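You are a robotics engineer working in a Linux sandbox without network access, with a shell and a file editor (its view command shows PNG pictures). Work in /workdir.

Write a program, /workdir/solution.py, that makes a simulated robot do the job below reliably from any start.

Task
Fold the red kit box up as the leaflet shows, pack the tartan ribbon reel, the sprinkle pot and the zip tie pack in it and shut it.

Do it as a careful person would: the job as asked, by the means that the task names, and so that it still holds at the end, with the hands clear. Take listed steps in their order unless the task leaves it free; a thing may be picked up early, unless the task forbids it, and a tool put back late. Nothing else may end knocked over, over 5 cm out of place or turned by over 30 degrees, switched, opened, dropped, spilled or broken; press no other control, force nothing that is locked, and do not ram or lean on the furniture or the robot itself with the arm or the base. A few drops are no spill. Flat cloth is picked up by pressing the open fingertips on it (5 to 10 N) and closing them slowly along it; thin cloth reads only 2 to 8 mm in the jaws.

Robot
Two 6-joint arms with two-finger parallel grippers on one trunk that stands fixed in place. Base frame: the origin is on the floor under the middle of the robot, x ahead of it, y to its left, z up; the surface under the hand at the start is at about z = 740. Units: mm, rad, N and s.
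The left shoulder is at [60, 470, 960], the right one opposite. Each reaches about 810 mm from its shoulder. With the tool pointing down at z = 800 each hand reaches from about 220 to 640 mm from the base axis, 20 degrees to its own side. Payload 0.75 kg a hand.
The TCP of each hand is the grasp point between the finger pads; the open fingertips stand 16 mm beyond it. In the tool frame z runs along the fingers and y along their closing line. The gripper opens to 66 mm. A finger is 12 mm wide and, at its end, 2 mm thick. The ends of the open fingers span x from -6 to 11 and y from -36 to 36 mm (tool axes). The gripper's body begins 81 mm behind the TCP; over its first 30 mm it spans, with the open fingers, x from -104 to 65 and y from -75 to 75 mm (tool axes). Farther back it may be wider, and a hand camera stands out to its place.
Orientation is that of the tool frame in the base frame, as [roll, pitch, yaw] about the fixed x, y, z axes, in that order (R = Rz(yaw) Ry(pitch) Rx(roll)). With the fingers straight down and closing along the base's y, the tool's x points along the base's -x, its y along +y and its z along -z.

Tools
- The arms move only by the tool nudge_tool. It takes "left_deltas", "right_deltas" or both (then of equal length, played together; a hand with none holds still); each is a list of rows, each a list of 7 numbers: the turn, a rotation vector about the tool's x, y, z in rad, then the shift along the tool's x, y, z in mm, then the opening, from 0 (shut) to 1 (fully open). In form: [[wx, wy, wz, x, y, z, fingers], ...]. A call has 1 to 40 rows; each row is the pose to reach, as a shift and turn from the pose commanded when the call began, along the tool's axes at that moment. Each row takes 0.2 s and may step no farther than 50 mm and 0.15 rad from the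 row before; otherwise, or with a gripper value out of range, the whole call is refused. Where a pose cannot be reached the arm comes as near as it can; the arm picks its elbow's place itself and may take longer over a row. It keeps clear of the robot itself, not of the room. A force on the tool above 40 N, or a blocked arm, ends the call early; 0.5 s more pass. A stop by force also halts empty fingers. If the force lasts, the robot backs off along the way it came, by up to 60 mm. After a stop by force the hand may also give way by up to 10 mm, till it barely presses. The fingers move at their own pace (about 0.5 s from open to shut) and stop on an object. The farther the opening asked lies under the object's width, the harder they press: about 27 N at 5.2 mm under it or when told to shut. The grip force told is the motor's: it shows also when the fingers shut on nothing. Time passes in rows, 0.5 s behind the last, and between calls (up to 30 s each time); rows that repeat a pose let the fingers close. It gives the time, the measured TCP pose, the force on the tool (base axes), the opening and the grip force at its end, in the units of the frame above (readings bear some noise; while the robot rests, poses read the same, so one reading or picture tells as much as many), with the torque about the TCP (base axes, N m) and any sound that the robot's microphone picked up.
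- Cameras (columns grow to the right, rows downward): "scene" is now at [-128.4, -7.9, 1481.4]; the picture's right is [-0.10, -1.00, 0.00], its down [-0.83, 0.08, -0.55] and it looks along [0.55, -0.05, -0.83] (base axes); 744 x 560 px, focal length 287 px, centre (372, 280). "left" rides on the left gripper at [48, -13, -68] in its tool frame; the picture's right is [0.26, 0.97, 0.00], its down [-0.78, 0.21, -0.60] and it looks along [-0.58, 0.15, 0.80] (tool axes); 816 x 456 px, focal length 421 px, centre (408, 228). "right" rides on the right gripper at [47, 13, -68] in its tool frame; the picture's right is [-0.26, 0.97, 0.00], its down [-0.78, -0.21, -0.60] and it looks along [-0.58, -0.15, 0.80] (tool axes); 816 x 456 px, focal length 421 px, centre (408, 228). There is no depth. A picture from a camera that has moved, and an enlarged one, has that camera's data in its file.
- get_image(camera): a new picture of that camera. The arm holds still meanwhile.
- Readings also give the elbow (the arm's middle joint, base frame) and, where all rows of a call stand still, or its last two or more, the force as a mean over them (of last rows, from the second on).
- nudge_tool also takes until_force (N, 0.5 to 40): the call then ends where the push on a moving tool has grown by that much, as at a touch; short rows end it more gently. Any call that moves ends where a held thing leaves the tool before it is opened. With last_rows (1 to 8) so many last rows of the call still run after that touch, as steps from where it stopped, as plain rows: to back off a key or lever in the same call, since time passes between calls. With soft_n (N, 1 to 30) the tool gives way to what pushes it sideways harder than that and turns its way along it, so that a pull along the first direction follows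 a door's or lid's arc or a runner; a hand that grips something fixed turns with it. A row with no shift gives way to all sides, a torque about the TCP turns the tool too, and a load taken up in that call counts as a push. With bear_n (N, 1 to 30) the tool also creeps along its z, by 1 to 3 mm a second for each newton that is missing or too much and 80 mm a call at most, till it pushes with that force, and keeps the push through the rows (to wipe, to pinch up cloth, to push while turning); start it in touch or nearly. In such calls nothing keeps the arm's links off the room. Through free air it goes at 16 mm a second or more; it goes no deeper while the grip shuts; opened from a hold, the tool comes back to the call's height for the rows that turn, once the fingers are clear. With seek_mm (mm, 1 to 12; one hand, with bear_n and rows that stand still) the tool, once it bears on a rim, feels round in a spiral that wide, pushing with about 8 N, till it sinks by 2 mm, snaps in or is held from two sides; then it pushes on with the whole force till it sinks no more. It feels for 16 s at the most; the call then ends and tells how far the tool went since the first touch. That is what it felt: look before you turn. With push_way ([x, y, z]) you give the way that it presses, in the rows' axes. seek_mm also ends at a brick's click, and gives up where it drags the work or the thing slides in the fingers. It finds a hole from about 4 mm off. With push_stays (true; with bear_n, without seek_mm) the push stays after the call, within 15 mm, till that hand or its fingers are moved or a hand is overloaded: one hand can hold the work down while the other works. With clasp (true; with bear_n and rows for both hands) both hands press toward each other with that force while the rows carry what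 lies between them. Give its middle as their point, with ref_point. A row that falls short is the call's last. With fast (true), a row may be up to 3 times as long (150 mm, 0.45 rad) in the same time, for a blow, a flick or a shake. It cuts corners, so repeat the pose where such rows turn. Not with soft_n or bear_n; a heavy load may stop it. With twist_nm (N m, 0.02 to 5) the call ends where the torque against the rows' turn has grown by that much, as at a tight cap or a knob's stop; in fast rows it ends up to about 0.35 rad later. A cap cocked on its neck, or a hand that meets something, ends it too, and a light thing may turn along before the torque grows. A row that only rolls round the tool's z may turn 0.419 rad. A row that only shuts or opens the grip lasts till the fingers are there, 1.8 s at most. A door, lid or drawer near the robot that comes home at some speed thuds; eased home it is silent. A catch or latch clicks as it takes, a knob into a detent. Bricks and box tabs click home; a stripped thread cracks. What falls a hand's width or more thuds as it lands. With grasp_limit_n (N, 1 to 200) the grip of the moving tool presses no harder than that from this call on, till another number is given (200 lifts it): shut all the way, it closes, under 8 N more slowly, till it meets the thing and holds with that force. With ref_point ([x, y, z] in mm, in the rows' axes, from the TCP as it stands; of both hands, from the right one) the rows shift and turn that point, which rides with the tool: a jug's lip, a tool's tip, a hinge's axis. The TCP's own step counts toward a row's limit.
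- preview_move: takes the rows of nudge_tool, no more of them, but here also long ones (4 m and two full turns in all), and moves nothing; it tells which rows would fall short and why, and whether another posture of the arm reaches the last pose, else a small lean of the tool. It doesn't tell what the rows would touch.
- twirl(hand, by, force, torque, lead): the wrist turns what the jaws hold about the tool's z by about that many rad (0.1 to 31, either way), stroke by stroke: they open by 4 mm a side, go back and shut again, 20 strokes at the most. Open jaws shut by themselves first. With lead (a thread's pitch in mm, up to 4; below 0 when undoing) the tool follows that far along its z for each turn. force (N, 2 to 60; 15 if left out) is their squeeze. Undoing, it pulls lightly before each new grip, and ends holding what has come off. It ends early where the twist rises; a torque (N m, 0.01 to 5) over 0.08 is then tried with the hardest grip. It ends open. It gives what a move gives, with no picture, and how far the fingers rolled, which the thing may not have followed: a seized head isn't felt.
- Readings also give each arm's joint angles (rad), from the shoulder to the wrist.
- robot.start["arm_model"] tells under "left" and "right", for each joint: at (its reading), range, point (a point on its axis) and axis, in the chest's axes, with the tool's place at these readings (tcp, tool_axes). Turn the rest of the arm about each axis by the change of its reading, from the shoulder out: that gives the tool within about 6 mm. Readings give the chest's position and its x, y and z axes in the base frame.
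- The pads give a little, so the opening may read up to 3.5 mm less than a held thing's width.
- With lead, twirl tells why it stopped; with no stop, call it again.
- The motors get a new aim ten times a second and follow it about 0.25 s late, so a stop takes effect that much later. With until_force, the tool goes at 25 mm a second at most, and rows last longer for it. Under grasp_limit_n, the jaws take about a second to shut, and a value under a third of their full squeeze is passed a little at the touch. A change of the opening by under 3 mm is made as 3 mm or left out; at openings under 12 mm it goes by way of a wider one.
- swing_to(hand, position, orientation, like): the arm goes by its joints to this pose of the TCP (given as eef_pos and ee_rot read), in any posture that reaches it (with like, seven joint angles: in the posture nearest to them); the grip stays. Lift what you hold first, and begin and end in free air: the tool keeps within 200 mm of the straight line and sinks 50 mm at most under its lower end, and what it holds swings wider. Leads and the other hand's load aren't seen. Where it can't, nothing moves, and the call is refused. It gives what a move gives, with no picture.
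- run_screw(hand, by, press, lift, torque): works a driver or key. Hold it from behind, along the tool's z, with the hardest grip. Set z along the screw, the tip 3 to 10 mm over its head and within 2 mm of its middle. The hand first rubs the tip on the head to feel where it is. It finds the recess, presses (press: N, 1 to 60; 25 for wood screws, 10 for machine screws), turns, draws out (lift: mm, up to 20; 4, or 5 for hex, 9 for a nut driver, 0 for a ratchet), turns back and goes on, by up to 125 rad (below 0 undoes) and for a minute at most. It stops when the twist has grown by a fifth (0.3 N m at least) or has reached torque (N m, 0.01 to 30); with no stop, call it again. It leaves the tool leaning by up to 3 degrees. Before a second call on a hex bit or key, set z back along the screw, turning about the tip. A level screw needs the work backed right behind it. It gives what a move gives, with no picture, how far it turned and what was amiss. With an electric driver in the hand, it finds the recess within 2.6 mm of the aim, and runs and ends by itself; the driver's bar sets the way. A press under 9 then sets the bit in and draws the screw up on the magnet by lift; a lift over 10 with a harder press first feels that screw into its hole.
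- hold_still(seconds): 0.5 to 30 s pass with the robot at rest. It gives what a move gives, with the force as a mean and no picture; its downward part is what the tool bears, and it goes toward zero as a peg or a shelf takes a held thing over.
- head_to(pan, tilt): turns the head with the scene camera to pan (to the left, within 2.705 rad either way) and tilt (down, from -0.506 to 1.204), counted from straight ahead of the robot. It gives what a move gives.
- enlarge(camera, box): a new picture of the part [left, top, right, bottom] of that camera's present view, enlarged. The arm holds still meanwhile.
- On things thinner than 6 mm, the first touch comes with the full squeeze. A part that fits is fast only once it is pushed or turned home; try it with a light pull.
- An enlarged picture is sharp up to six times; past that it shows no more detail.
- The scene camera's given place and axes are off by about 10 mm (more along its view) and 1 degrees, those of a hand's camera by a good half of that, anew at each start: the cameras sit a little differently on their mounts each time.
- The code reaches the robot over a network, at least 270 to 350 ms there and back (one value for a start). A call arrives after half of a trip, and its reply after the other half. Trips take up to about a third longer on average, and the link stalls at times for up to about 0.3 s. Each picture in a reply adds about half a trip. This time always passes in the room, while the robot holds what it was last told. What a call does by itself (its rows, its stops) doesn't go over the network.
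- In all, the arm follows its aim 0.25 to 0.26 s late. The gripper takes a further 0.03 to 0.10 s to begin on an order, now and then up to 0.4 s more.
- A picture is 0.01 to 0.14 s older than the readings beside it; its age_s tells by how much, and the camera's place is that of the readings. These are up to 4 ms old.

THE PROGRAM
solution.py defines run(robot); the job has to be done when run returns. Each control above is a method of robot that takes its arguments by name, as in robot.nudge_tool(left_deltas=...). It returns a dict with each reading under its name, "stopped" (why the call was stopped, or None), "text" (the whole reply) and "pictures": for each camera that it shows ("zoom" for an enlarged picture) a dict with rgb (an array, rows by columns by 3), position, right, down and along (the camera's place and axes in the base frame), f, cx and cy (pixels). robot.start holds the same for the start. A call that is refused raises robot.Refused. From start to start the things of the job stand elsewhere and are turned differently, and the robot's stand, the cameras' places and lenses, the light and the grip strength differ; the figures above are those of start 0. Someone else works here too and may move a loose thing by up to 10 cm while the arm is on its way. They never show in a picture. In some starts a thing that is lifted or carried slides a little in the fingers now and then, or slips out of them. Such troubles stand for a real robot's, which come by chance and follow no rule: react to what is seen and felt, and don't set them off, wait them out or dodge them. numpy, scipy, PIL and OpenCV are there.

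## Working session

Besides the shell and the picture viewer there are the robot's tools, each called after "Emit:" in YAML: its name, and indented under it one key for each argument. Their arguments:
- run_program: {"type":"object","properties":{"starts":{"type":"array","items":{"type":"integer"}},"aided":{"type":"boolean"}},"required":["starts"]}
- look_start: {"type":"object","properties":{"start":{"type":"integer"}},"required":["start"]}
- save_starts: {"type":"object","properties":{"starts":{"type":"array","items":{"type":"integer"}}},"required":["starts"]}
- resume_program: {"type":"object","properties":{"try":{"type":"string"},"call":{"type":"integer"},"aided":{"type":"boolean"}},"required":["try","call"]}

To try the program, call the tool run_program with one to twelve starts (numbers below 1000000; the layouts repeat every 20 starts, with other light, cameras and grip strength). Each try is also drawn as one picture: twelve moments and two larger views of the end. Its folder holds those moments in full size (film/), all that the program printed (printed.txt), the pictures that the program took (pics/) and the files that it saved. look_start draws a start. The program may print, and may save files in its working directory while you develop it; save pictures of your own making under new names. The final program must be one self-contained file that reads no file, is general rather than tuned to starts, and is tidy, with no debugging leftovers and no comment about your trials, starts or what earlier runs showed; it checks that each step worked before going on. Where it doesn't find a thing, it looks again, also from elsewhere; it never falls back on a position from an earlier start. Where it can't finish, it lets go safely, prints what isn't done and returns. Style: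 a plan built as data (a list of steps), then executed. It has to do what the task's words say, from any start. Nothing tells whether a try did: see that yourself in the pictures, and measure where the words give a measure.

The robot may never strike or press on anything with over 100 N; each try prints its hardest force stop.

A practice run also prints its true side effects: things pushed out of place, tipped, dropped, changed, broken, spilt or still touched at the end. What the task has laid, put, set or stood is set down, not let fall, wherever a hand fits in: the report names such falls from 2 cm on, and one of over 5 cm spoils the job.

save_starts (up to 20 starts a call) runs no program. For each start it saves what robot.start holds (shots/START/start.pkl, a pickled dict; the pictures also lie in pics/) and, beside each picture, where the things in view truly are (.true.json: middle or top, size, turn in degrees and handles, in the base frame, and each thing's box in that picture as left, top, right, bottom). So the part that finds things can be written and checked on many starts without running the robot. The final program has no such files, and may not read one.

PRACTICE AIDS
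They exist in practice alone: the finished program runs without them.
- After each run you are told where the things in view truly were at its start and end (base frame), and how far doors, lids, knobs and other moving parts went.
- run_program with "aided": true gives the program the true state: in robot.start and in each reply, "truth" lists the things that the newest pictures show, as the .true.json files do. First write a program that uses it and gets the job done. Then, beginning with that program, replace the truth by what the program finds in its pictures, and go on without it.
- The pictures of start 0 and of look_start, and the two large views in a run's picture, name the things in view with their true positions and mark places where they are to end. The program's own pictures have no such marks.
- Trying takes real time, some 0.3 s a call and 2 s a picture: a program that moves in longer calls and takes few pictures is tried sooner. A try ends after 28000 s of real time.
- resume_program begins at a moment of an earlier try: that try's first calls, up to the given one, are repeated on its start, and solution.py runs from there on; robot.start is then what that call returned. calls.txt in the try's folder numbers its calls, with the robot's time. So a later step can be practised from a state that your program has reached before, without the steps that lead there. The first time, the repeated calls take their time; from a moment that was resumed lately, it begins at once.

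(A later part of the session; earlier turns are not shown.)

```bash
cd /workdir && ls src && wc -l src/*.py && grep -n "def " src/*.py | head -200
```

```text
a_base.py
b_arm.py
c_box.py
d_sight.py
e_table.py
f_rig.py
g_plan.py
h_calib.py
i_walls.py
j_lid.py
k_items.py
z_run.py
  132 src/a_base.py
  119 src/b_arm.py
  113 src/c_box.py
  240 src/d_sight.py
   77 src/e_table.py
  183 src/f_rig.py
  397 src/g_plan.py
  197 src/h_calib.py
  298 src/i_walls.py
  191 src/j_lid.py
  177 src/k_items.py
   94 src/z_run.py
 2218 total
src/a_base.py:32:def sin(degrees):
src/a_base.py:36:def cos(degrees):
src/a_base.py:40:def tan(degrees):
src/a_base.py:44:def norm(v):
src/a_base.py:48:def unit(v):
src/a_base.py:53:def cross(a, b):
src/a_base.py:58:def spin(axis, angle):
src/a_base.py:65:def turn(axis, degrees):
src/a_base.py:69:def rotvec(R):
src/a_base.py:73:def frame(z, y):
src/a_base.py:80:def pose(R, p):
src/a_base.py:86:def on_table(x, y, yaw):
src/a_base.py:90:def heading(T):
src/a_base.py:94:def twist(x):
src/a_base.py:99:def inv(T):
src/a_base.py:103:def apply(T, points):
src/a_base.py:107:def shifted(T, by):
src/a_base.py:111:def between(A, B, t):
src/a_base.py:116:def count_steps(A, B, length, angle):
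src/a_base.py:122:def line(A, B, length, angle):
src/a_base.py:127:def block_distance(points, low, high):
src/b_arm.py:20:def linkage(hand, q):
src/b_arm.py:34:def fk(hand, q):
src/b_arm.py:38:def ik(hand, T, near=None):
src/b_arm.py:58:def margin(q):
src/b_arm.py:63:def tip(gap=0, side=0):
src/b_arm.py:68:def jacobian(hand, q):
src/b_arm.py:73:def weight_torques(hand, q):
src/b_arm.py:83:def hand_outline(hand):
src/b_arm.py:98:def hand_points(hand, gap):
src/b_arm.py:103:def arm_spheres(hand, q, gap):
src/b_arm.py:116:def sphere_gap(A, B):
src/c_box.py:9:def box_panels():
src/c_box.py:10:    def across(parent, y, way, half):
src/c_box.py:48:def carries(hinge, name):
src/c_box.py:53:def family(hinge):
src/c_box.py:60:def place(name, angles):
src/c_box.py:65:def bend(name, angles):
src/c_box.py:71:def places(angles):
src/c_box.py:79:def rim_samples(spacing):
src/c_box.py:92:def hull_planes():
src/c_box.py:108:def box_points(B, angles):
src/d_sight.py:10:def camera_pose(picture):
src/d_sight.py:15:def sample(image, pixels):
src/d_sight.py:21:def disc(size):
src/d_sight.py:25:def peaks(strength, good, reach):
src/d_sight.py:39:    def __init__(self, picture, black=0):
src/d_sight.py:54:    def project(self, camera, points):
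src/d_sight.py:58:    def cast(self, camera, pixels, z):
src/d_sight.py:63:    def near_platform(self):
src/d_sight.py:70:    def inside(self, pixels, border=3):
src/d_sight.py:73:    def edges(self, camera, angles):
src/d_sight.py:107:        def covered(pixels):
src/d_sight.py:117:    def profiles(self, edges, reach):
src/d_sight.py:129:    def match(self, edges, reach):
src/d_sight.py:137:    def judge(self, camera, angles, reach=2):
src/d_sight.py:148:    def refine(self, camera, angles, slack, hinge_slack, reaches):
src/d_sight.py:192:def plan_view(view, image):
src/d_sight.py:198:def follow(view, camera, angles, guesses):
src/d_sight.py:203:    def scan(start):
src/d_sight.py:220:def shows(seen, guesses):
src/d_sight.py:225:def search(view, angles, near, yaws):
src/e_table.py:14:def circle(radius, z, facing=1):
src/e_table.py:20:def oblong(tint, placed, low, high, drop=0):
src/e_table.py:29:def cylinder(radius, height, *marks):
src/e_table.py:45:def spot_shape(view, shape, spans, widths):
src/e_table.py:68:def red_heaps(view, B):
src/f_rig.py:7:def read_pose(reply, hand):
src/f_rig.py:15:    def __init__(self, hand, start):
src/f_rig.py:22:    def goal(self):
src/f_rig.py:25:    def solve(self, T):
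src/f_rig.py:32:    def aim(self, q, push):
src/f_rig.py:41:    def spheres(self):
src/f_rig.py:48:    def __init__(self, robot):
src/f_rig.py:56:    def call(self, name, **arguments):
src/f_rig.py:66:    def reading(self, hand, name):
src/f_rig.py:69:    def joints(self, hand):
src/f_rig.py:74:    def where(self, hand):
src/f_rig.py:79:    def wait(self, seconds):
src/f_rig.py:82:    def swing(self, hand, T):
src/f_rig.py:91:    def play(self, paths, carrying=False, **options):
src/f_rig.py:113:    def send(self, rows, options):
src/f_rig.py:135:    def overview(self):
src/f_rig.py:140:    def zoom(self, points, border):
src/f_rig.py:151:    def hand_view(self, hand):
src/f_rig.py:156:    def look(self, guesses={}):
src/f_rig.py:176:    def check_box(self):
src/g_plan.py:11:def key(R, point, touch, *rest, **named):
src/g_plan.py:16:def lifted(k, height, step=12):
src/g_plan.py:20:def drawn_back(k, length, step=12):
src/g_plan.py:24:def low_corner(R):
src/g_plan.py:29:def leaning(lean, toward, flip):
src/g_plan.py:35:def bearing(B, hand, spot):
src/g_plan.py:41:def strain(q):
src/g_plan.py:53:    def __init__(self, job, B, touch=(), least=4):
src/g_plan.py:64:    def distances(self, points):
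src/g_plan.py:68:    def box_gap(self, angles):
src/g_plan.py:71:    def hand_gap(self, hand, T, gap):
src/g_plan.py:75:    def rate(self, choice):
src/g_plan.py:92:    def rank(self, choices, count=60):
src/g_plan.py:98:def best_pair(first, second, mismatch=lambda a, b: 0):
src/g_plan.py:110:def route(job, hand, T, gap):
src/g_plan.py:118:    def free(poses, least):
src/g_plan.py:140:def go(job, hand, T, gap, check=None):
src/g_plan.py:155:def reach(job, hand, keys, check=None):
src/g_plan.py:159:def strokes(job, keys, braced=False, **options):
src/g_plan.py:184:def stroke(job, hand, keys, **options):
src/g_plan.py:188:def present(job, hand):
src/g_plan.py:194:def shortfall(job, hand):
src/g_plan.py:200:def settle(job, hand, tolerance=2, tries=2):
src/g_plan.py:210:def let_go(job, *hands):
src/g_plan.py:218:def park(job, *hands):
src/g_plan.py:225:def back_off(job):
src/g_plan.py:244:def measure(job, guesses):
src/g_plan.py:259:def press_keys(R, spot, gap, force, level=CARD):
src/g_plan.py:265:def holds(job, B, hands, spots):
src/g_plan.py:277:def make_way(job, choice):
src/g_plan.py:285:def hold_down(job, hold):
src/g_plan.py:292:def sliders(job, goal):
src/g_plan.py:311:def slide(job, goal, choices):
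src/g_plan.py:339:def arrange(job, home, planner, later={}, ease=1.5, enough=9):
src/g_plan.py:345:    def remoteness(B):
src/g_plan.py:350:    def clearance(B):
src/g_plan.py:354:    def better_place(yaws):
src/g_plan.py:384:def askew(offset):
src/g_plan.py:389:def with_holder(job, work, touch, hands, spots, mismatch=lambda a, b: 0, least=4):
src/g_plan.py:391:    def planner(B):
src/h_calib.py:7:def misfit(sighting, camera):
src/h_calib.py:12:def finger_outline(view, mount, gap):
src/h_calib.py:29:def finger_sighting(view, light, mount, gap, reach):
src/h_calib.py:41:def fit_mount(arm, groups):
src/h_calib.py:62:        def errors(x):
src/h_calib.py:68:def fit_arms(job, sightings, rough):
src/h_calib.py:72:    def unpack(x):
src/h_calib.py:76:    def errors(x):
src/h_calib.py:89:def vantage_points(job, hand, count=8):
src/h_calib.py:117:def find_blank(job):
src/h_calib.py:133:def set_scene_camera(job, view, over_box):
src/h_calib.py:140:def survey(job):
src/h_calib.py:153:def sight_blank(job, hand, joints, view, reaches):
src/h_calib.py:163:def calibrate(job):
src/i_walls.py:8:def overbend(job, name):
src/i_walls.py:14:def scooper(u, lean, flip, tilt=4.5):
src/i_walls.py:18:    def make(p, push=NOTHING, step=6, gap=62, rest=0):
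src/i_walls.py:24:def arc(u, angle):
src/i_walls.py:28:def crack_keys(make, hinge, u, length, force):
src/i_walls.py:41:def behind(F, edge, u, depth, tilt=4.5):
src/i_walls.py:49:def side_strokes(side, y, later, lean, flip, now=0, top=164, force=18):
src/i_walls.py:57:    def at(a):
src/i_walls.py:60:    def pushing(a, push, tilt=0):
src/i_walls.py:81:def fold_side(job, side):
src/i_walls.py:88:    def work(B):
src/i_walls.py:127:def ear_keys(side, end, back, leans, yaws, flip, now, top):
src/i_walls.py:134:    def way(a):
src/i_walls.py:137:    def at(a, z, step=7, rest=0):
src/i_walls.py:151:def fold_ear(job, side, end):
src/i_walls.py:154:    def work(B):
src/i_walls.py:179:def rolled(angles):
src/i_walls.py:183:def front_keys(x, lean, flip, tilts, bite=9):
src/i_walls.py:187:    def at(angles, depth, force, step):
src/i_walls.py:202:def front_is_up(job):
src/i_walls.py:206:def raise_front(job):
src/i_walls.py:223:def jaws(outer, inner, tilt, flip, push=NOTHING, step=5):
src/i_walls.py:230:def tuck_keys(x, tilt, flip, sprung):
src/i_walls.py:235:    def astride(inner, lean, gap, push=NOTHING, step=6):
src/i_walls.py:256:def roll_is_down(job):
src/i_walls.py:260:def roll_down(job, keys):
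src/i_walls.py:273:def click_home(job, hold):
src/i_walls.py:290:def tuck_front(job):
src/j_lid.py:8:def hinged(name, *angles):
src/j_lid.py:12:def flap_edge(job, x=0):
src/j_lid.py:16:def lift_keys(x, lean, flip):
src/j_lid.py:23:def lift_lid(job):
src/j_lid.py:34:def raise_keys(edge, lean, flip):
src/j_lid.py:39:    def at(angle, depth=45, step=11):
src/j_lid.py:52:def raise_back(job):
src/j_lid.py:59:def camera_up(lean, toward):
src/j_lid.py:64:def hold_for_lid(job, work, ease=5):
src/j_lid.py:69:    def planner(B):
src/j_lid.py:83:def work_on_lid(job, work, ease=5):
src/j_lid.py:87:def pinch_keys(at, now, top, dwell):
src/j_lid.py:100:def fold_wing(job, side):
src/j_lid.py:104:    def at(flip, tilt, angle):
src/j_lid.py:116:def fold_flap(job):
src/j_lid.py:119:    def at(x, flip, back, angle):
src/j_lid.py:130:def lower_keys(job, R):
src/j_lid.py:132:    def at(wall, lid, along, force=0, step=9, off=0):
src/j_lid.py:145:def flap_keys(job, R):
src/j_lid.py:147:    def at(angle, offset, push=NOTHING, step=9):
src/j_lid.py:158:def shut_lid(job):
src/j_lid.py:184:def look_at_lid(job):
src/j_lid.py:190:def lid_is_shut(job):
src/k_items.py:9:def is_round(name):
src/k_items.py:13:def footprint(name, T):
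src/k_items.py:18:def overhang(name, T):
src/k_items.py:23:def note_item(job, name, block):
src/k_items.py:33:def spot_items(job, names, near, view=None, span=150):
src/k_items.py:47:def find_item(job, name):
src/k_items.py:69:def grasp_key(name, T, lean, flip, play):
src/k_items.py:77:def viewing(k):
```

```bash
cd /workdir && cat mk.sh
```

```text
#!/bin/bash
# mk.sh final | mk.sh dev [STOP text] [state.pkl] [extra.py]
cd /workdir
python3 - "$@" <<'PY'
import sys,glob,base64
a=sys.argv[1:]+['']*4
s='\n\n'.join(open(f).read().rstrip('\n')+'\n' for f in sorted(glob.glob('src/[a-z]_*.py')))
if a[0]=='dev':
    s+="\nSTOP=%r\nSTATE=%r\n"%(a[1],base64.b64encode(open(a[2],'rb').read()).decode() if a[2] else '')+open('dev/harness.py').read()+(open(a[3]).read() if a[3] else '')
open('solution.py','w').write(s)
PY
python3 -c "import solution" && wc -l solution.py
```

```bash
cd /workdir && cat src/i_walls.py
```

```text
# ---------------------------------------------------------------------------- sides and ears
# A flat panel offers nothing to grip. One finger's inner face is pressed against its edge
# and lifts it by friction; the crease keeps enough of that bend for the tip to get under.

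OVERBEND = {'side': (164, 168), 'ear': (147, 156), 'wing': (166, 172), 'flap': (105, 125)}


def overbend(job, name):
    """How far to bend a crease so that it springs back to its angle; farther with each try."""
    first, most = OVERBEND[name.split()[-1]]
    return min(first + 5 * job.attempt, most)


def scooper(u, lean, flip, tilt=4.5):
    """Makes keys for the finger whose inner face pushes an edge that points along u."""
    R = frame(-u * tan(tilt) - cross(UP, u) * tan(lean) - UP, flip * u)

    def make(p, push=NOTHING, step=6, gap=62, rest=0):
        touch = (low_corner(R), flip * gap / 2, TIP_Z)
        return key(R, (p[0], p[1], max(p[2], -1)), touch, gap, push, step, rest)
    return make


def arc(u, angle):
    return cos(angle) * u + sin(angle) * UP


def crack_keys(make, hinge, u, length, force):
    """Lifts a flat panel by the friction at its edge."""
    edge = hinge + length * u - 2.5 * UP
    keys = [make(edge + 7 * u + 32 * UP), make(edge + 7 * u, -3 * UP, 5, rest=1),
            make(edge, -force / 2 * u - 3 * UP, 2), make(edge, -force * u - 2 * UP, 2)]
    for a, step in ((75 / length, 0.5), (300 / length, 2.3),
                    *product((7, 13, 19, 25, 32), [length / 22])):
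        out, normal = arc(u, a), arc(u, a + 90)
        push = min(1, a / 13) * 230 / length * normal - force * (1 - a / 120) * out
        keys.append(make(hinge + length * out - 2.3 * normal, push, step))
    return keys


def behind(F, edge, u, depth, tilt=4.5):
    """Where a fingertip bears a panel (pose F, lying along u when flat), and its way to push."""
    out, normal = F[:3, :3] @ u, F[:3, 2]
    if out @ u < sin(tilt + 1):
        return apply(F, edge) - depth * out, normal
    return apply(F, edge) - depth * arc(u, 89 - tilt), arc(u, 184.5 - tilt)


def side_strokes(side, y, later, lean, flip, now=0, top=164, force=18):
    """The strokes that crack a side's crease, leave its edge, bend it over, press, come back.

    On the side next to the robot the hand leans over with the card as it presses.
    """
    u, name = SIGN[side] * X, f'{side} side'
    make, edge = scooper(u, SIGN[side] * lean, flip), 146.6 * u + later * Y

    def at(a):
        return behind(place(name, {name: a}), edge, u, 11)

    def pushing(a, push, tilt=0):
        point, way = at(a)
        tilted = scooper(u, SIGN[side] * lean, flip, 4.5 + tilt * (side == 'right'))
        return tilted(point, push * way, 5, 62 - a / 6)

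    crack = crack_keys(make, 96.4 * u + y * Y + CARD / 2 * UP, u, 50.2, force)
    leave = [crack[-1]._replace(push=crack[-1].push / 4), crack[0]._replace(step=8)]
    if now < 25:
        over = [make(edge + 7 * u + 30 * UP), make(edge + 7 * u - UP, -2 * UP, 5, rest=1),
                make(edge - UP, -8 * u - UP, 3)]
    else:
        over = [make(at(now)[0] + 10 * u + z * UP, gap=44) for z in (36, 0)]
    over += [pushing(*stage) for stage in (
        (20, 9), (30, 8), (45, 7), (60, 6), (75, 6), (90, 6), (105, 7), (120, 8), (135, 8, 2),
        (156, 5, 10)) if stage[0] > now]
    press = [pushing(top, 8 + 5 * k, 12 + 2.5 * k)._replace(rest=2) for k in range(4)]
    back = [make(point, step=10, gap=40) for point in
            (at(125)[0], at(100)[0], at(78)[0], 116 * u + later * Y + 66 * UP)]
    return crack, leave, over, press, back


def fold_side(job, side):
    name, ys = f'{side} side', (-80, -40, 0, 40, 80)
    now, top = job.angles[name], overbend(job, name)
    ways = {(hand, tag): side_strokes(side, *tag, now, top)
            for hand, y, on, lean, flip in product(SIGN, ys, (0, 45, 90), (0, 4, 8), (1, -1))
            for tag in [(y, np.clip(y + on * SIGN[hand], -85, 85), lean * SIGN[hand], flip)]}

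    def work(B):
        room = Room(job, B, family(name), 2)
        for (hand, tag), (crack, leave, over, press, back) in ways.items():
            alone = room.rate(Choice((tag[2] / 3) ** 2 + abs(tag[1] - tag[0]) / 60, hand,
                                     [press[0], press[-1], *back], tag))
            if alone:
                yield alone._replace(keys=(crack + leave) * int(now <= 3) + over)

    spots = list(product(SIGN[side] * np.array((-45, -15, 15)), (-120, *ys), [21]))
    planner = with_holder(job, work, family(name), SIGN, spots,
                          lambda tag, spot: askew(tag[0] - spot[1]), least=2)
    work, hold = arrange(job, (384 + 14 * SIGN[side], -90), planner, {name: 90})
    hold_down(job, hold)
    for force in (18, 20, 22, 24) * int(now <= 3):
        crack, leave = side_strokes(side, *work.tag, force=force)[:2]
        reach(job, work.hand, crack)
        stroke(job, work.hand, crack[1:], braced=True)
        borne = job.reading(work.hand, 'grasp_force') > 0.8
        stroke(job, work.hand, leave, braced=True)
        job.look()
        if borne:
            break
    over, press, back = ways[work.hand, work.tag][2:]
    reach(job, work.hand, over)
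    stroke(job, work.hand, over[1:], braced=True)
    let_go(job, hold.hand)
    go(job, hold.hand, ASIDE[hold.hand], hold.keys[0].gap)
    for k in press:
        if norm(job.reading(work.hand, 'wrist_force')) > 33:
            job.wait(20)
            continue
        stroke(job, work.hand, [k])
        if shortfall(job, work.hand)[2] > -3:
            break
    job.wait(12)
    stroke(job, work.hand, back)
    job.angles.update(zip(family(name), (90, -30, -30)))


def ear_keys(side, end, back, leans, yaws, flip, now, top):
    """Pushes an ear round, low down, while the tool leans back toward a bearing and turns along.

    leans and yaws give the tool's first and last.
    """
    s, e = SIGN[side], 1 if end == 'back' else -1

    def way(a):
        return np.array([-s * sin(a), e * cos(a), 0])

    def at(a, z, step=7, rest=0):
        yaw = np.interp(a, (10, 120), yaws)
        toward = -tan(np.interp(a, (-40, 80), leans)) * np.array([cos(back), sin(back), 0])
        lag, normal = max(a, 0) - yaw, way(max(a, 0) + 90)
        clear = 0.14 + (0.38 if flip * s * e * lag > 0 else 0.23) * abs(sin(lag))
        R = frame(toward + normal * max(0, clear - toward @ normal) - UP, -flip * way(yaw + 90))
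        point = (s * 96.4, e * 98.3, z + 12) + 42 * way(a) - 3 * way(a + 90)
        return key(R, point, tip(58, flip), 58, step=step, rest=rest)

    keys = [at(now - 20, 56), at(now - 20, 5)]
    keys += [at(a, np.interp(a, (50, top), (5, -3))) for a in np.linspace(now, top, 10)]
    return keys + [at(top, -4, rest=20), at(120, -6), at(95, -8), at(66, -8), at(66, 56, 12)]


def fold_ear(job, side, end):
    name, s, e = f'{side} {end} ear', SIGN[side], 1 if end == 'back' else -1

    def work(B):
        for hand, yaws, leans, flip in product(
                SIGN, product((0, 20), (60, 75, 88)),
                ((0, 0), (20, 20), (8, 27), (14, 35), (18, 41), (35, 35)), (1, -1)):
            keys = ear_keys(side, end, bearing(B, hand, (96 * s, 98 * e)), leans, yaws, flip,
                            job.angles[name], overbend(job, name))
            cost = abs(yaws[1] - 75) / 30 + (leans[1] / 25) ** 2 + (leans[0] != leans[1]) / 2
            yield Choice(cost, hand, keys, None)

    levers = {(x, y): np.hypot(x - 96 * s, y - 98 * e)
              for x, y in product((-50, 0, 50), (-130, -55, 0, 55))}
    spots = [(*spot, max(7, lever / 10 - 12)) for spot, lever in levers.items() if lever > 110]
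    planner = with_holder(job, work, (name, f'{side} side'), SIGN, spots)
    work, hold = arrange(job, (370, -90), planner, ease=3)
    hold_down(job, hold)
    reach(job, work.hand, work.keys)
    stroke(job, work.hand, work.keys[1:])


# ---------------------------------------------------------------------------- the rolled front wall

FRONT = ROLL + ('right front ear', 'left front ear')
BASE_SPOTS = list(product((0, 20, 45), (30, 65), [15]))


def rolled(angles):
    return place('inner wall', dict(zip(ROLL, angles)))


def front_keys(x, lean, flip, tilts, bite=9):
    """Gets under the inner wall's edge and pushes the front panels up, tilting on the way."""
    end = 210.5 if 35 < abs(x) < 71 else 207.5

    def at(angles, depth, force, step):
        tilted = np.interp(sum(angles), (19, 74), tilts)
        point, way = behind(rolled(angles), (x, -end, 0), -Y, depth + end - 207.5, tilted)
        return scooper(-Y, lean, flip, tilted)(point, force * way + min(force, 1.5) * UP, step)

    make = scooper(-Y, lean, flip, tilts[0])
    keys = [make((x, -end - 9, 40)), make((x, -end - 9, -1), -3 * UP, 6, rest=1),
            make((x, -end, -1), bite * (0.9 * Y - 0.25 * UP), 2)]
    keys += [at(*stage) for stage in (
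        ((3, 1, 1), 1, bite, 2), ((10, 5, 4), 2, bite, 4), ((22, 14, 8), 4, 7, 6),
        ((40, 24, 10), 8, 5, 7), ((56, 30, 10), 12, 4, 7), ((68, 36, 10), 14, 4, 7),
        ((45, 26, 6), 14, 0, 12), ((26, 20, 2), 14, 0, 12), ((12, 14, 0), 14, 0, 12))]
    return keys + [make((x, -end - 12, 50), step=12)]


def front_is_up(job):
    return job.angles['front wall'] + job.angles['wall top'] > 20


def raise_front(job):
    work = [Choice((lean / 4) ** 2 + (x / 60) ** 2 + tilt / 30, 'left', front_keys(*tag), tag)
            for tag in product((-20, 0, 20, 53), (0, 4, 8), (1, -1), (4.5, 22, 38))
            for x, lean, _, tilt in [tag]]
    planner = with_holder(job, work, FRONT, ['right'], [(x, y, 19) for x, y, _ in BASE_SPOTS],
                          lambda tag, spot: askew(tag[0] - spot[0]))
    work, hold = arrange(job, (345, -90), planner)
    hold_down(job, hold)
    for bite in (11, 14, 18, 22):
        keys = front_keys(*work.tag, bite)
        reach(job, 'left', keys)
        stroke(job, 'left', keys[1:], braced=True)
        job.look({'front wall': (0, 45), 'wall top': (0, 24)})
        if front_is_up(job):
            break


def jaws(outer, inner, tilt, flip, push=NOTHING, step=5):
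    """The key with the fingertips at two points and the tool tilted about the line between."""
    y = unit(np.subtract(inner, outer))
    R = turn(y, tilt) @ frame(y * y[2] - UP, flip * y)
    return key(R, np.add(outer, inner) / 2, tip(), norm(np.subtract(inner, outer)), push, step)


def tuck_keys(x, tilt, flip, sprung):
    """One finger stands the front wall up; the other rolls the inner wall over and down.

    It first presses close behind the wall top, so that this crease is bent before the next.
    """
    def astride(inner, lean, gap, push=NOTHING, step=6):
        return jaws(inner - gap * arc(Y, lean), inner, tilt, flip, push, step)

    stages = [((25, 30, 0), 30, 38, 30, 2), ((45, 38, 0), 32, 45, 54, 2),
              ((65, 42, 2), 36, 45, 54, 2), ((83, 46, 4), 36, 45, 54, 2),
              ((89, 56, 8), 26, 38, 38, 4), ((89, 72, 10), 17, 30, 29, 8),
              ((89, 90, 14), 14, 22, 24, 12), ((89, 90, 28), 24, 14, 31, 7),
              ((89, 88, 44), 32, 5, 34, 6)]
    if sprung:
        keys, stages = [astride(np.array([x, -104, z]), 40, 62) for z in (120, 78)], stages[3:]
    else:
        keys = [astride(np.array([x, *p]), 24, 0.5, step=9) for p in ((-205, 80), (-200, 34))]
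    for angles, down, lean, gap, force in stages:
        F = rolled(angles)
        push = force * unit(F[:3, 2] - UP) + 3 * Y * (force > 4)
        keys.append(astride(apply(F, (x, -159.5 - down, 0)), lean, gap, push))
    for y, z, force in ((-68, 22, 4), (-68, 3, 2), (-80, 3, 0), (-92, 3, 0)):
        keys.append(jaws((x, -105, z + 2), (x, y, z), tilt, flip, -force * UP, 4))
    return keys + [keys[-1]._replace(gap=0, rest=5)]


def roll_is_down(job):
    return job.angles['front wall'] > 82 and job.angles['wall top'] > 60


def roll_down(job, keys):
    """Rolls the inner wall down, pinches it home and eases off so that its tabs can sink."""
    reach(job, 'left', keys)
    stroke(job, 'left', keys[1:])
    pinch = keys[-1]
    for squeeze in (5, 3, 2):
        stroke(job, 'left', [pinch._replace(rest=9)], grasp_limit_n=squeeze)
    stroke(job, 'left', [pinch._replace(gap=60, rest=4)])
    stroke(job, 'left', [lifted(pinch._replace(gap=60), 72)], grasp_limit_n=200)
    job.angles.update(zip(ROLL, (90, 82, 98)))
    job.look()


def click_home(job, hold):
    """Presses on the wall top, harder and harder, until the tabs have clicked."""
    work = [Choice((lean / 10) ** 2 + (x / 40) ** 2, 'left',
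                   press_keys(leaning(lean, -90, flip), (x, -96.5), 30, 14, 54), None)
            for x, lean, flip in product((0, 30), (0, 12, 24), (1, -1))]
    work = best_pair(Room(job, job.box, FRONT).rank(work), [hold])[1]
    if work is None:
        raise Stuck('the hand finds no posture for pressing the tabs')
    reach(job, 'left', work.keys)
    stroke(job, 'left', work.keys[1:2])
    before = job.clicks
    for force in (14, 20, 26):
        if job.clicks < before + 2:
            stroke(job, 'left', [work.keys[2]._replace(push=-force * UP, rest=3)])
    let_go(job, 'left')


def tuck_front(job):
    sprung = sum(job.angles[name] for name in ROLL) > 100
    work = [Choice((x / 20) ** 2 + (tilt / 12) ** 2, 'left', tuck_keys(x, tilt, flip, sprung), x)
            for x, tilt, flip in product((0, 20), (0, 12, -12, 22, -22), (1, -1))]
    work, hold = arrange(job, (360, -90), with_holder(job, work, FRONT, ['right'], BASE_SPOTS))
    hold_down(job, hold)
    if not roll_is_down(job):
        roll_down(job, work.keys)
    click_home(job, hold)
```

```bash
cd /workdir && cat src/g_plan.py
```

```text
# ---------------------------------------------------------------------------- planning and moving
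# A stroke is a list of keys in the box frame: a tool pose, the opening, the force to push
# with, the mm to go in a row and the rows to rest. A choice is one way to make a stroke.

Key = namedtuple('Key', 'T gap push step rest', defaults=(NOTHING, 6, 0))
Choice = namedtuple('Choice', 'cost hand keys tag spheres', defaults=(None,))
ASIDE = {'left': pose(DOWN, (340, 260, 960)), 'right': pose(DOWN, (340, -380, 960))}
PARKED = {'left': pose(DOWN, (330, 480, 1000)), 'right': pose(DOWN, (330, -560, 1000))}


def key(R, point, touch, *rest, **named):
    """The key that has the tool's point touch at a point of the box frame."""
    return Key(pose(R, np.asarray(point, float) - R @ touch), *rest, **named)


def lifted(k, height, step=12):
    return k._replace(T=shifted(k.T, height * UP), push=NOTHING, step=step, rest=0)


def drawn_back(k, length, step=12):
    return k._replace(T=shifted(k.T, -length * k.T[:3, 2]), push=NOTHING, step=step, rest=0)


def low_corner(R):
    """The x of the fingertip's edge that is lowest at this orientation."""
    return TIP_X[0] if R[2, 0] > 0.02 else TIP_X[1] if R[2, 0] < -0.02 else tip()[0]


def leaning(lean, toward, flip):
    """The tool leaning back toward a bearing, with the jaws across the lean."""
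    way = np.array([cos(toward), sin(toward), 0])
    return frame(-way * tan(lean) - UP, flip * cross(UP, way))


def bearing(B, hand, spot):
    """The direction of the hand's shoulder from a spot, in the box frame."""
    d = apply(inv(B), SHOULDER[hand])[:2] - spot
    return np.degrees(np.arctan2(d[1], d[0]))


def strain(q):
    """How awkward a posture is; infinite where it is of no use."""
    if margin(q) < 0.1 or q[2] < 0.35 or q[4] < 0.25:
        return np.inf
    excess = ((1.2 - q[2]) / 0.35, (0.62 - q[2]) / 0.1, (0.55 - q[4]) / 0.2,
              (0.35 - margin(q)) / 0.2, (abs(q[3]) - 0.8) / 0.6)
    return sum(max(0, e) ** 2 for e in excess)


class Room:
    """What the hands keep clear of when the box stands at B, but for the things to touch."""

    def __init__(self, job, B, touch=(), least=4):
        self.B, self.least = B, least
        blocks = [b for name, b in {**job.things, **job.items}.items() if name not in touch]
        self.things = len(blocks)
        blocks += [block._replace(pose=B @ block.pose) for block in job.packed.values()]
        for name, F in zip(NAMES, places(job.angles)):
            corners = CORNERS[name]
            if name not in touch and apply(F, corners)[:, 2].max() > 6:
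                blocks.append(Block(B @ F, corners.min(0), corners.max(0) + CARD * UP))
        self.poses, self.low, self.high = (np.array(column) for column in zip(*blocks))

    def distances(self, points):
        local = (points - self.poses[:, None, :3, 3]) @ self.poses[:, :3, :3]
        return block_distance(local, self.low[:, None], self.high[:, None]).min(1)

    def box_gap(self, angles):
        return self.distances(box_points(self.B, angles))[:self.things].min()

    def hand_gap(self, hand, T, gap):
        points = apply(T, hand_points(hand, gap))
        return min(self.distances(points).min(), points[24:, 2].min() - TABLE)

    def rate(self, choice):
        """The choice with the cost of its postures added, or None if it cannot be made."""
        postures, cost, gap = [], 0, np.inf
        for k in choice.keys:
            q = ik(choice.hand, self.B @ k.T)
            cost = max(cost, strain(q))
            if cost == np.inf or postures and np.abs(q - postures[-1]).max() > 1.5:
                return None
            postures.append(q)
        some = [*zip(postures, choice.keys)][::-max(1, len(postures) // 8)]
        for k in choice.keys[:2] + [k for _, k in some]:
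            gap = min(gap, self.hand_gap(choice.hand, self.B @ k.T, k.gap))
            if gap < self.least:
                return None
        return choice._replace(cost=choice.cost + cost + (max(0, 16 - gap) / 6) ** 2,
                               spheres=[(q, k.gap) for q, k in some])

    def rank(self, choices, count=60):
        best = sorted(filter(None, map(self.rate, choices)), key=lambda c: c.cost)[:count]
        return [c._replace(spheres=np.concatenate([arm_spheres(c.hand, *s) for s in c.spheres]))
                for c in best]


def best_pair(first, second, mismatch=lambda a, b: 0):
    """The cheapest two choices that the two hands can make together: cost and the two."""
    best = (np.inf, None, None)
    for a, b in product(first, second):
        cost = a.cost + b.cost + mismatch(a.tag, b.tag)
        if a.hand != b.hand and cost < best[0]:
            gap = sphere_gap(a.spheres, b.spheres)
            cost += np.inf if gap < 6 else (max(0, 35 - gap) / 12) ** 2
            best = min(best, (cost, a, b), key=lambda option: option[0])
    return best


def route(job, hand, T, gap):
    """A free way to T, as the poses up and across, and those down."""
    room, other, start = Room(job, job.box), job.arms[OTHER[hand]].spheres(), job.arms[hand].goal()
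    random = np.random.default_rng(job.attempt)
    detours = [[], [ASIDE[hand]], [PARKED[hand]]] + [
        [shifted(between(start, T, random.uniform()), random.uniform((-120, -150, 0), (60, 150, 160)))]
        for _ in range(40)]

    def free(poses, least):
        return all(room.hand_gap(hand, P, gap) > least for P in poses)

    for clear, vias, height in product((14 if job.calibrated else 30, 5), detours,
                                       (810, 840, 870, 910, 960, 1020, 1080)):
        ends = [shifted(E, max(0, height - E[2, 3]) * UP) for E in (start, *vias, T)]
        postures = [ik(hand, E) for E in ends]
        if any(margin(q) < 0.06 or q[2] < 0.3 for q in postures):
            continue
        across = []
        for a, b in zip(postures, postures[1:]):
            n = max(np.abs(b - a).max() / 0.11, count_steps(fk(hand, a), fk(hand, b), 38, 0.125))
            across += list(np.linspace(a, b, int(n) + 2)[1:])
        up, down = line(start, ends[0], 25, 0.1), line(ends[-1], T, 22, 0.1)
        if (free((fk(hand, q) for q in across[:-1]), clear)
                and all(sphere_gap(arm_spheres(hand, q, gap), other) > 8 for q in across[:-1])
                and all(free(leg, min(clear, room.hand_gap(hand, E, gap)) - 5)
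                        for leg, E in ((up, start), (down, T)))):
            return up + [fk(hand, q) for q in across], down
    raise Stuck(f'there is no free way for the {hand} hand')


def go(job, hand, T, gap, check=None):
    """Takes a hand through free air to T; check is called before it comes down."""
    arm = job.arms[hand]
    if np.abs(arm.solve(T) - arm.q).max() < 0.06:
        return stroke(job, hand, [Key(inv(job.box) @ T, gap, step=8)])
    across, down = route(job, hand, T, max(gap, arm.gap))
    path = [(P, arm.gap if k < 2 else gap, NOTHING) for k, P in enumerate(across + down)]
    arm.trim = np.zeros(6)
    if check:
        job.play({hand: path[:len(across)]})
        check()
        path = path[len(across):]
    job.play({hand: path})


def reach(job, hand, keys, check=None):
    go(job, hand, job.box @ keys[0].T, keys[0].gap, check)


def strokes(job, keys, braced=False, **options):
    """Takes each hand through its keys, all in the same time.

    In a braced stroke of one hand, the other, which holds the box down, pushes against it.
    """
    paths = {}
    for hand in keys:
        arm = job.arms[hand]
        arm.trim, path = np.zeros(6), [(arm.goal(), arm.gap, arm.push)]
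        for k in keys[hand]:
            (A, gap, push), T, force = path[-1], job.box @ k.T, job.box[:3, :3] @ k.push
            n = max(count_steps(A, T, k.step, k.step / 90), int(norm(force - push) / 6 + .99))
            path += [(between(A, T, t), gap + (k.gap - gap) * t, push + (force - push) * t)
                     for t in np.minimum(np.arange(1, n + 1 + k.rest) / n, 1)]
        paths[hand] = path[1:]
        if braced:
            holder = job.arms[OTHER[hand]]
            paths[holder.hand] = [
                (holder.goal(), holder.gap, holder.push * UP - 0.6 * push * (X + Y))
                for *_, push in path[1:]]
    n = max(map(len, paths.values()))
    job.play({hand: [path[int(np.ceil((k + 1) * len(path) / n)) - 1] for k in range(n)]
              for hand, path in paths.items()}, **options)


def stroke(job, hand, keys, **options):
    strokes(job, {hand: keys}, **options)


def present(job, hand):
    """The key that a hand is at."""
    arm = job.arms[hand]
    return Key(inv(job.box) @ arm.goal(), arm.gap, job.box[:3, :3].T @ arm.push)


def shortfall(job, hand):
    """By how much the fingertips have fallen short of their goal, in the box frame."""
    goal, there = apply(job.arms[hand].goal(), tip()), apply(job.where(hand), tip())
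    return job.box[:3, :3].T @ (goal - there)


def settle(job, hand, tolerance=2, tries=2):
    """Leans on the joints until the hand is where it is meant to be."""
    arm = job.arms[hand]
    for _ in range(tries):
        if norm(shortfall(job, hand)) < tolerance:
            break
        arm.trim = np.clip(arm.trim + arm.q - job.joints(hand), -.05, .05)
        job.play({hand: [(arm.goal(), arm.gap, arm.push)] * 2})


def let_go(job, *hands):
    """Eases off whichever of the hands is pressing, and lifts it."""
    for hand in hands:
        if norm(job.arms[hand].push) > 0:
            k = present(job, hand)
            stroke(job, hand, [lifted(k, 0), lifted(k, 25)])


def park(job, *hands):
    let_go(job, *hands)
    for hand in sorted(hands, key=lambda h: -job.arms[h].goal()[2, 3]):
        if count_steps(job.arms[hand].goal(), PARKED[hand], 20, 0.2) > 1:
            go(job, hand, PARKED[hand], job.arms[hand].gap)


def back_off(job):
    """Frees both hands after a mishap and brings them to their parking places."""
    for hand, arm in job.arms.items():
        k = Key(inv(job.box) @ job.where(hand), FULL_GAP, rest=3)
        if job.where(hand)[2, 3] < 980:
            for keys in ([k, drawn_back(k, 45, 9)], [k, lifted(k, 45)], [k]):
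                try:
                    stroke(job, hand, keys, grasp_limit_n=200)
                    break
                except Stuck:
                    arm.q = job.joints(hand)
    for hand in SIGN:
        try:
            park(job, hand)
        except Stuck:
            job.arms[hand].q = job.joints(hand)
        job.swing(hand, PARKED[hand])


def measure(job, guesses):
    """Looks at creases, and takes the hands out of the view until the first can be seen."""
    idle = [hand for hand in SIGN if not job.arms[hand].push.any()]
    for hands in ((), idle[:1], idle, SIGN):
        park(job, *hands)
        try:
            if shows(job.look(guesses), guesses):
                return
        except Stuck:
            pass
    raise Stuck('the box cannot be made out')


# ---------------------------------------------------------------------------- holding and sliding

def press_keys(R, spot, gap, force, level=CARD):
    touch = (low_corner(R), 0, TIP_Z)
    return [key(R, (*spot, level + 19), touch, gap), key(R, (*spot, level + 1), touch, gap),
            key(R, (*spot, level), touch, gap, -force * UP)]


def holds(job, B, hands, spots):
    """The ways to hold the box down with open fingertips at one of the spots (x, y, force)."""
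    room, found, lightest = Room(job, B), [], min(spot[2] for spot in spots)
    for hand, (*spot, force) in product(hands, spots):
        found += room.rank([
            Choice((lean / 45) ** 2 + (force - lightest) / 3, hand,
                   press_keys(leaning(lean, bearing(B, hand, spot) + swing, flip), spot, 60, force),
                   spot)
            for lean, swing, flip in product((12, 24, 34, 44), (-45, -20, 0, 25), (1, -1))], 14)
    return sorted(found, key=lambda choice: choice.cost)


def make_way(job, choice):
    """Takes the other hand off if it stands where this choice needs room."""
    other = OTHER[choice.hand]
    let_go(job, *SIGN)
    if sphere_gap(job.arms[other].spheres(), choice.spheres) < 30:
        go(job, other, ASIDE[other], job.arms[other].gap)


def hold_down(job, hold):
    make_way(job, hold)
    reach(job, hold.hand, hold.keys, job.check_box)
    stroke(job, hold.hand, hold.keys[1:3])
    job.check_box()


def sliders(job, goal):
    """Where to press to slide the box: with one hand if it needn't turn, or else with both."""
    room, arrived, ranked = Room(job, job.box), Room(job, goal), []
    reaches = {'left': (-30, -65) + (-130, -180) * int(job.angles['front wall'] < 5),
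               'right': (30, 65) + (130, 230) * int(job.angles['back wall'] < 5)}
    turning = abs(heading(inv(job.box) @ goal)) > 0.1
    for hand, ys in reaches.items():
        choices = []
        for spot, lean, swing, flip in product(product((-55, 0, 55), ys), (8, 20, 28, 36, 44),
                                               (-45, -20, 0, 30), (1, -1)):
            R = leaning(lean, bearing(job.box, hand, spot) + swing, flip)
            cost = (lean / 30) ** 2 + (-abs(spot[1]) if turning else np.hypot(*spot)) / 150
            choices.append(Choice(cost, hand, press_keys(R, spot, 0, 11), spot))
        ranked.append(room.rank(filter(None, map(arrived.rate, choices)), 40))
    if turning:
        return list(filter(None, best_pair(*ranked)[1:]))
    return sorted(ranked[0] + ranked[1], key=lambda choice: choice.cost)[:1]


def slide(job, goal, choices):
    """Slides the box over the table under the fingertips."""
    hands, start = [choice.hand for choice in choices], job.box
    make_way(job, choices[0])
    park(job, *(hand for hand in SIGN if hand not in hands))
    for choice in choices:
        reach(job, choice.hand, choice.keys, job.check_box if choice is choices[-1] else None)
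    strokes(job, {choice.hand: choice.keys[1:] for choice in choices})
    for _ in range(3):
        if len(hands) == 1:
            goal = pose(job.box[:3, :3], goal[:3, 3])
        way = line(np.eye(4), inv(job.box) @ goal, 25, 0.1)
        grips = {hand: present(job, hand) for hand in hands}
        if not all(Room(job, goal, NAMES, 0).rate(Choice(0, hand, [k], None))
                   for hand, k in grips.items()):
            break
        strokes(job, {hand: [k._replace(T=M @ k.T, step=12) for M in way]
                      for hand, k in grips.items()})
        job.box = goal
        job.look()
        if count_steps(job.box, goal, 4, 0.02) == 1 or count_steps(job.box, start, 4, 0.02) == 1:
            break
    eased = {hand: k._replace(T=shifted(k.T, -shortfall(job, hand) * (1, 1, 0)))
             for hand in hands for k in [present(job, hand)]}
    strokes(job, {hand: [k._replace(push=k.push / 2), lifted(k, 0), lifted(k, 25)]
                  for hand, k in eased.items()})


def arrange(job, home, planner, later={}, ease=1.5, enough=9):
    """Gives the planner's choices, after sliding the box near home if that serves them.

    later holds crease angles that also need room; ease is what it is worth not to slide.
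    With each try the box may come closer to the things around it.
    """
    def remoteness(B):
        turned = heading(B) % 360 - 180
        return (((B[0, 3] - home[0]) / 28) ** 2 + ((B[1, 3] - home[1]) / 70) ** 2
                + (turned / 7) ** 2)

    def clearance(B):
        room = Room(job, B)
        return min(room.box_gap(job.angles), room.box_gap({**job.angles, **later}))

    def better_place(yaws):
        best, effort, goal, tried = plan[0] + remoteness(job.box) - ease, plan[0], None, 0
        grid = product(home[0] + np.arange(-90, 31, 15), home[1] + np.arange(-180, 31, 12), yaws)
        for B in sorted((on_table(*spot) for spot in grid), key=remoteness):
            if effort < enough and remoteness(B) + effort > best or tried > 24 and best < np.inf:
                break
            if remoteness(B) < best and clearance(B) > least + 4:
                there, tried = planner(B)[0], tried + 1
                cost = there + remoteness(B) + max(0, 14 - clearance(B)) / 3
                if cost < best:
                    best, effort, goal = cost, there, B
        return goal

    least = max(1 - 4 * job.attempt, -10)
    for _ in range(2):
        plan = planner(job.box) if clearance(job.box) > least else (np.inf,)
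        now = heading(job.box) % 360
        for yaws in ([now if abs(now - yaw) < 2 else yaw for yaw in range(150, 201, 10)], [now]):
            goal = better_place(yaws)
            choices = goal is not None and sliders(job, goal)
            if choices:
                slide(job, goal, choices)
                plan = planner(job.box)
            if choices or goal is None:
                break
        if plan[0] < np.inf:
            return plan[1:]
    raise Stuck('the hands find no postures for it')


def askew(offset):
    """The cost of pushing along a line that misses the holding hand by this much."""
    return (offset / 20) ** 2 if abs(offset) < 45 else np.inf


def with_holder(job, work, touch, hands, spots, mismatch=lambda a, b: 0, least=4):
    """A planner for a stroke of one hand while the other holds the box down."""
    def planner(B):
        ranked = Room(job, B, touch, least).rank(work(B) if callable(work) else work)
        helpers = [hand for hand in hands if any(choice.hand != hand for choice in ranked)]
        return best_pair(ranked, holds(job, B, helpers, spots), mismatch)
    return planner
```

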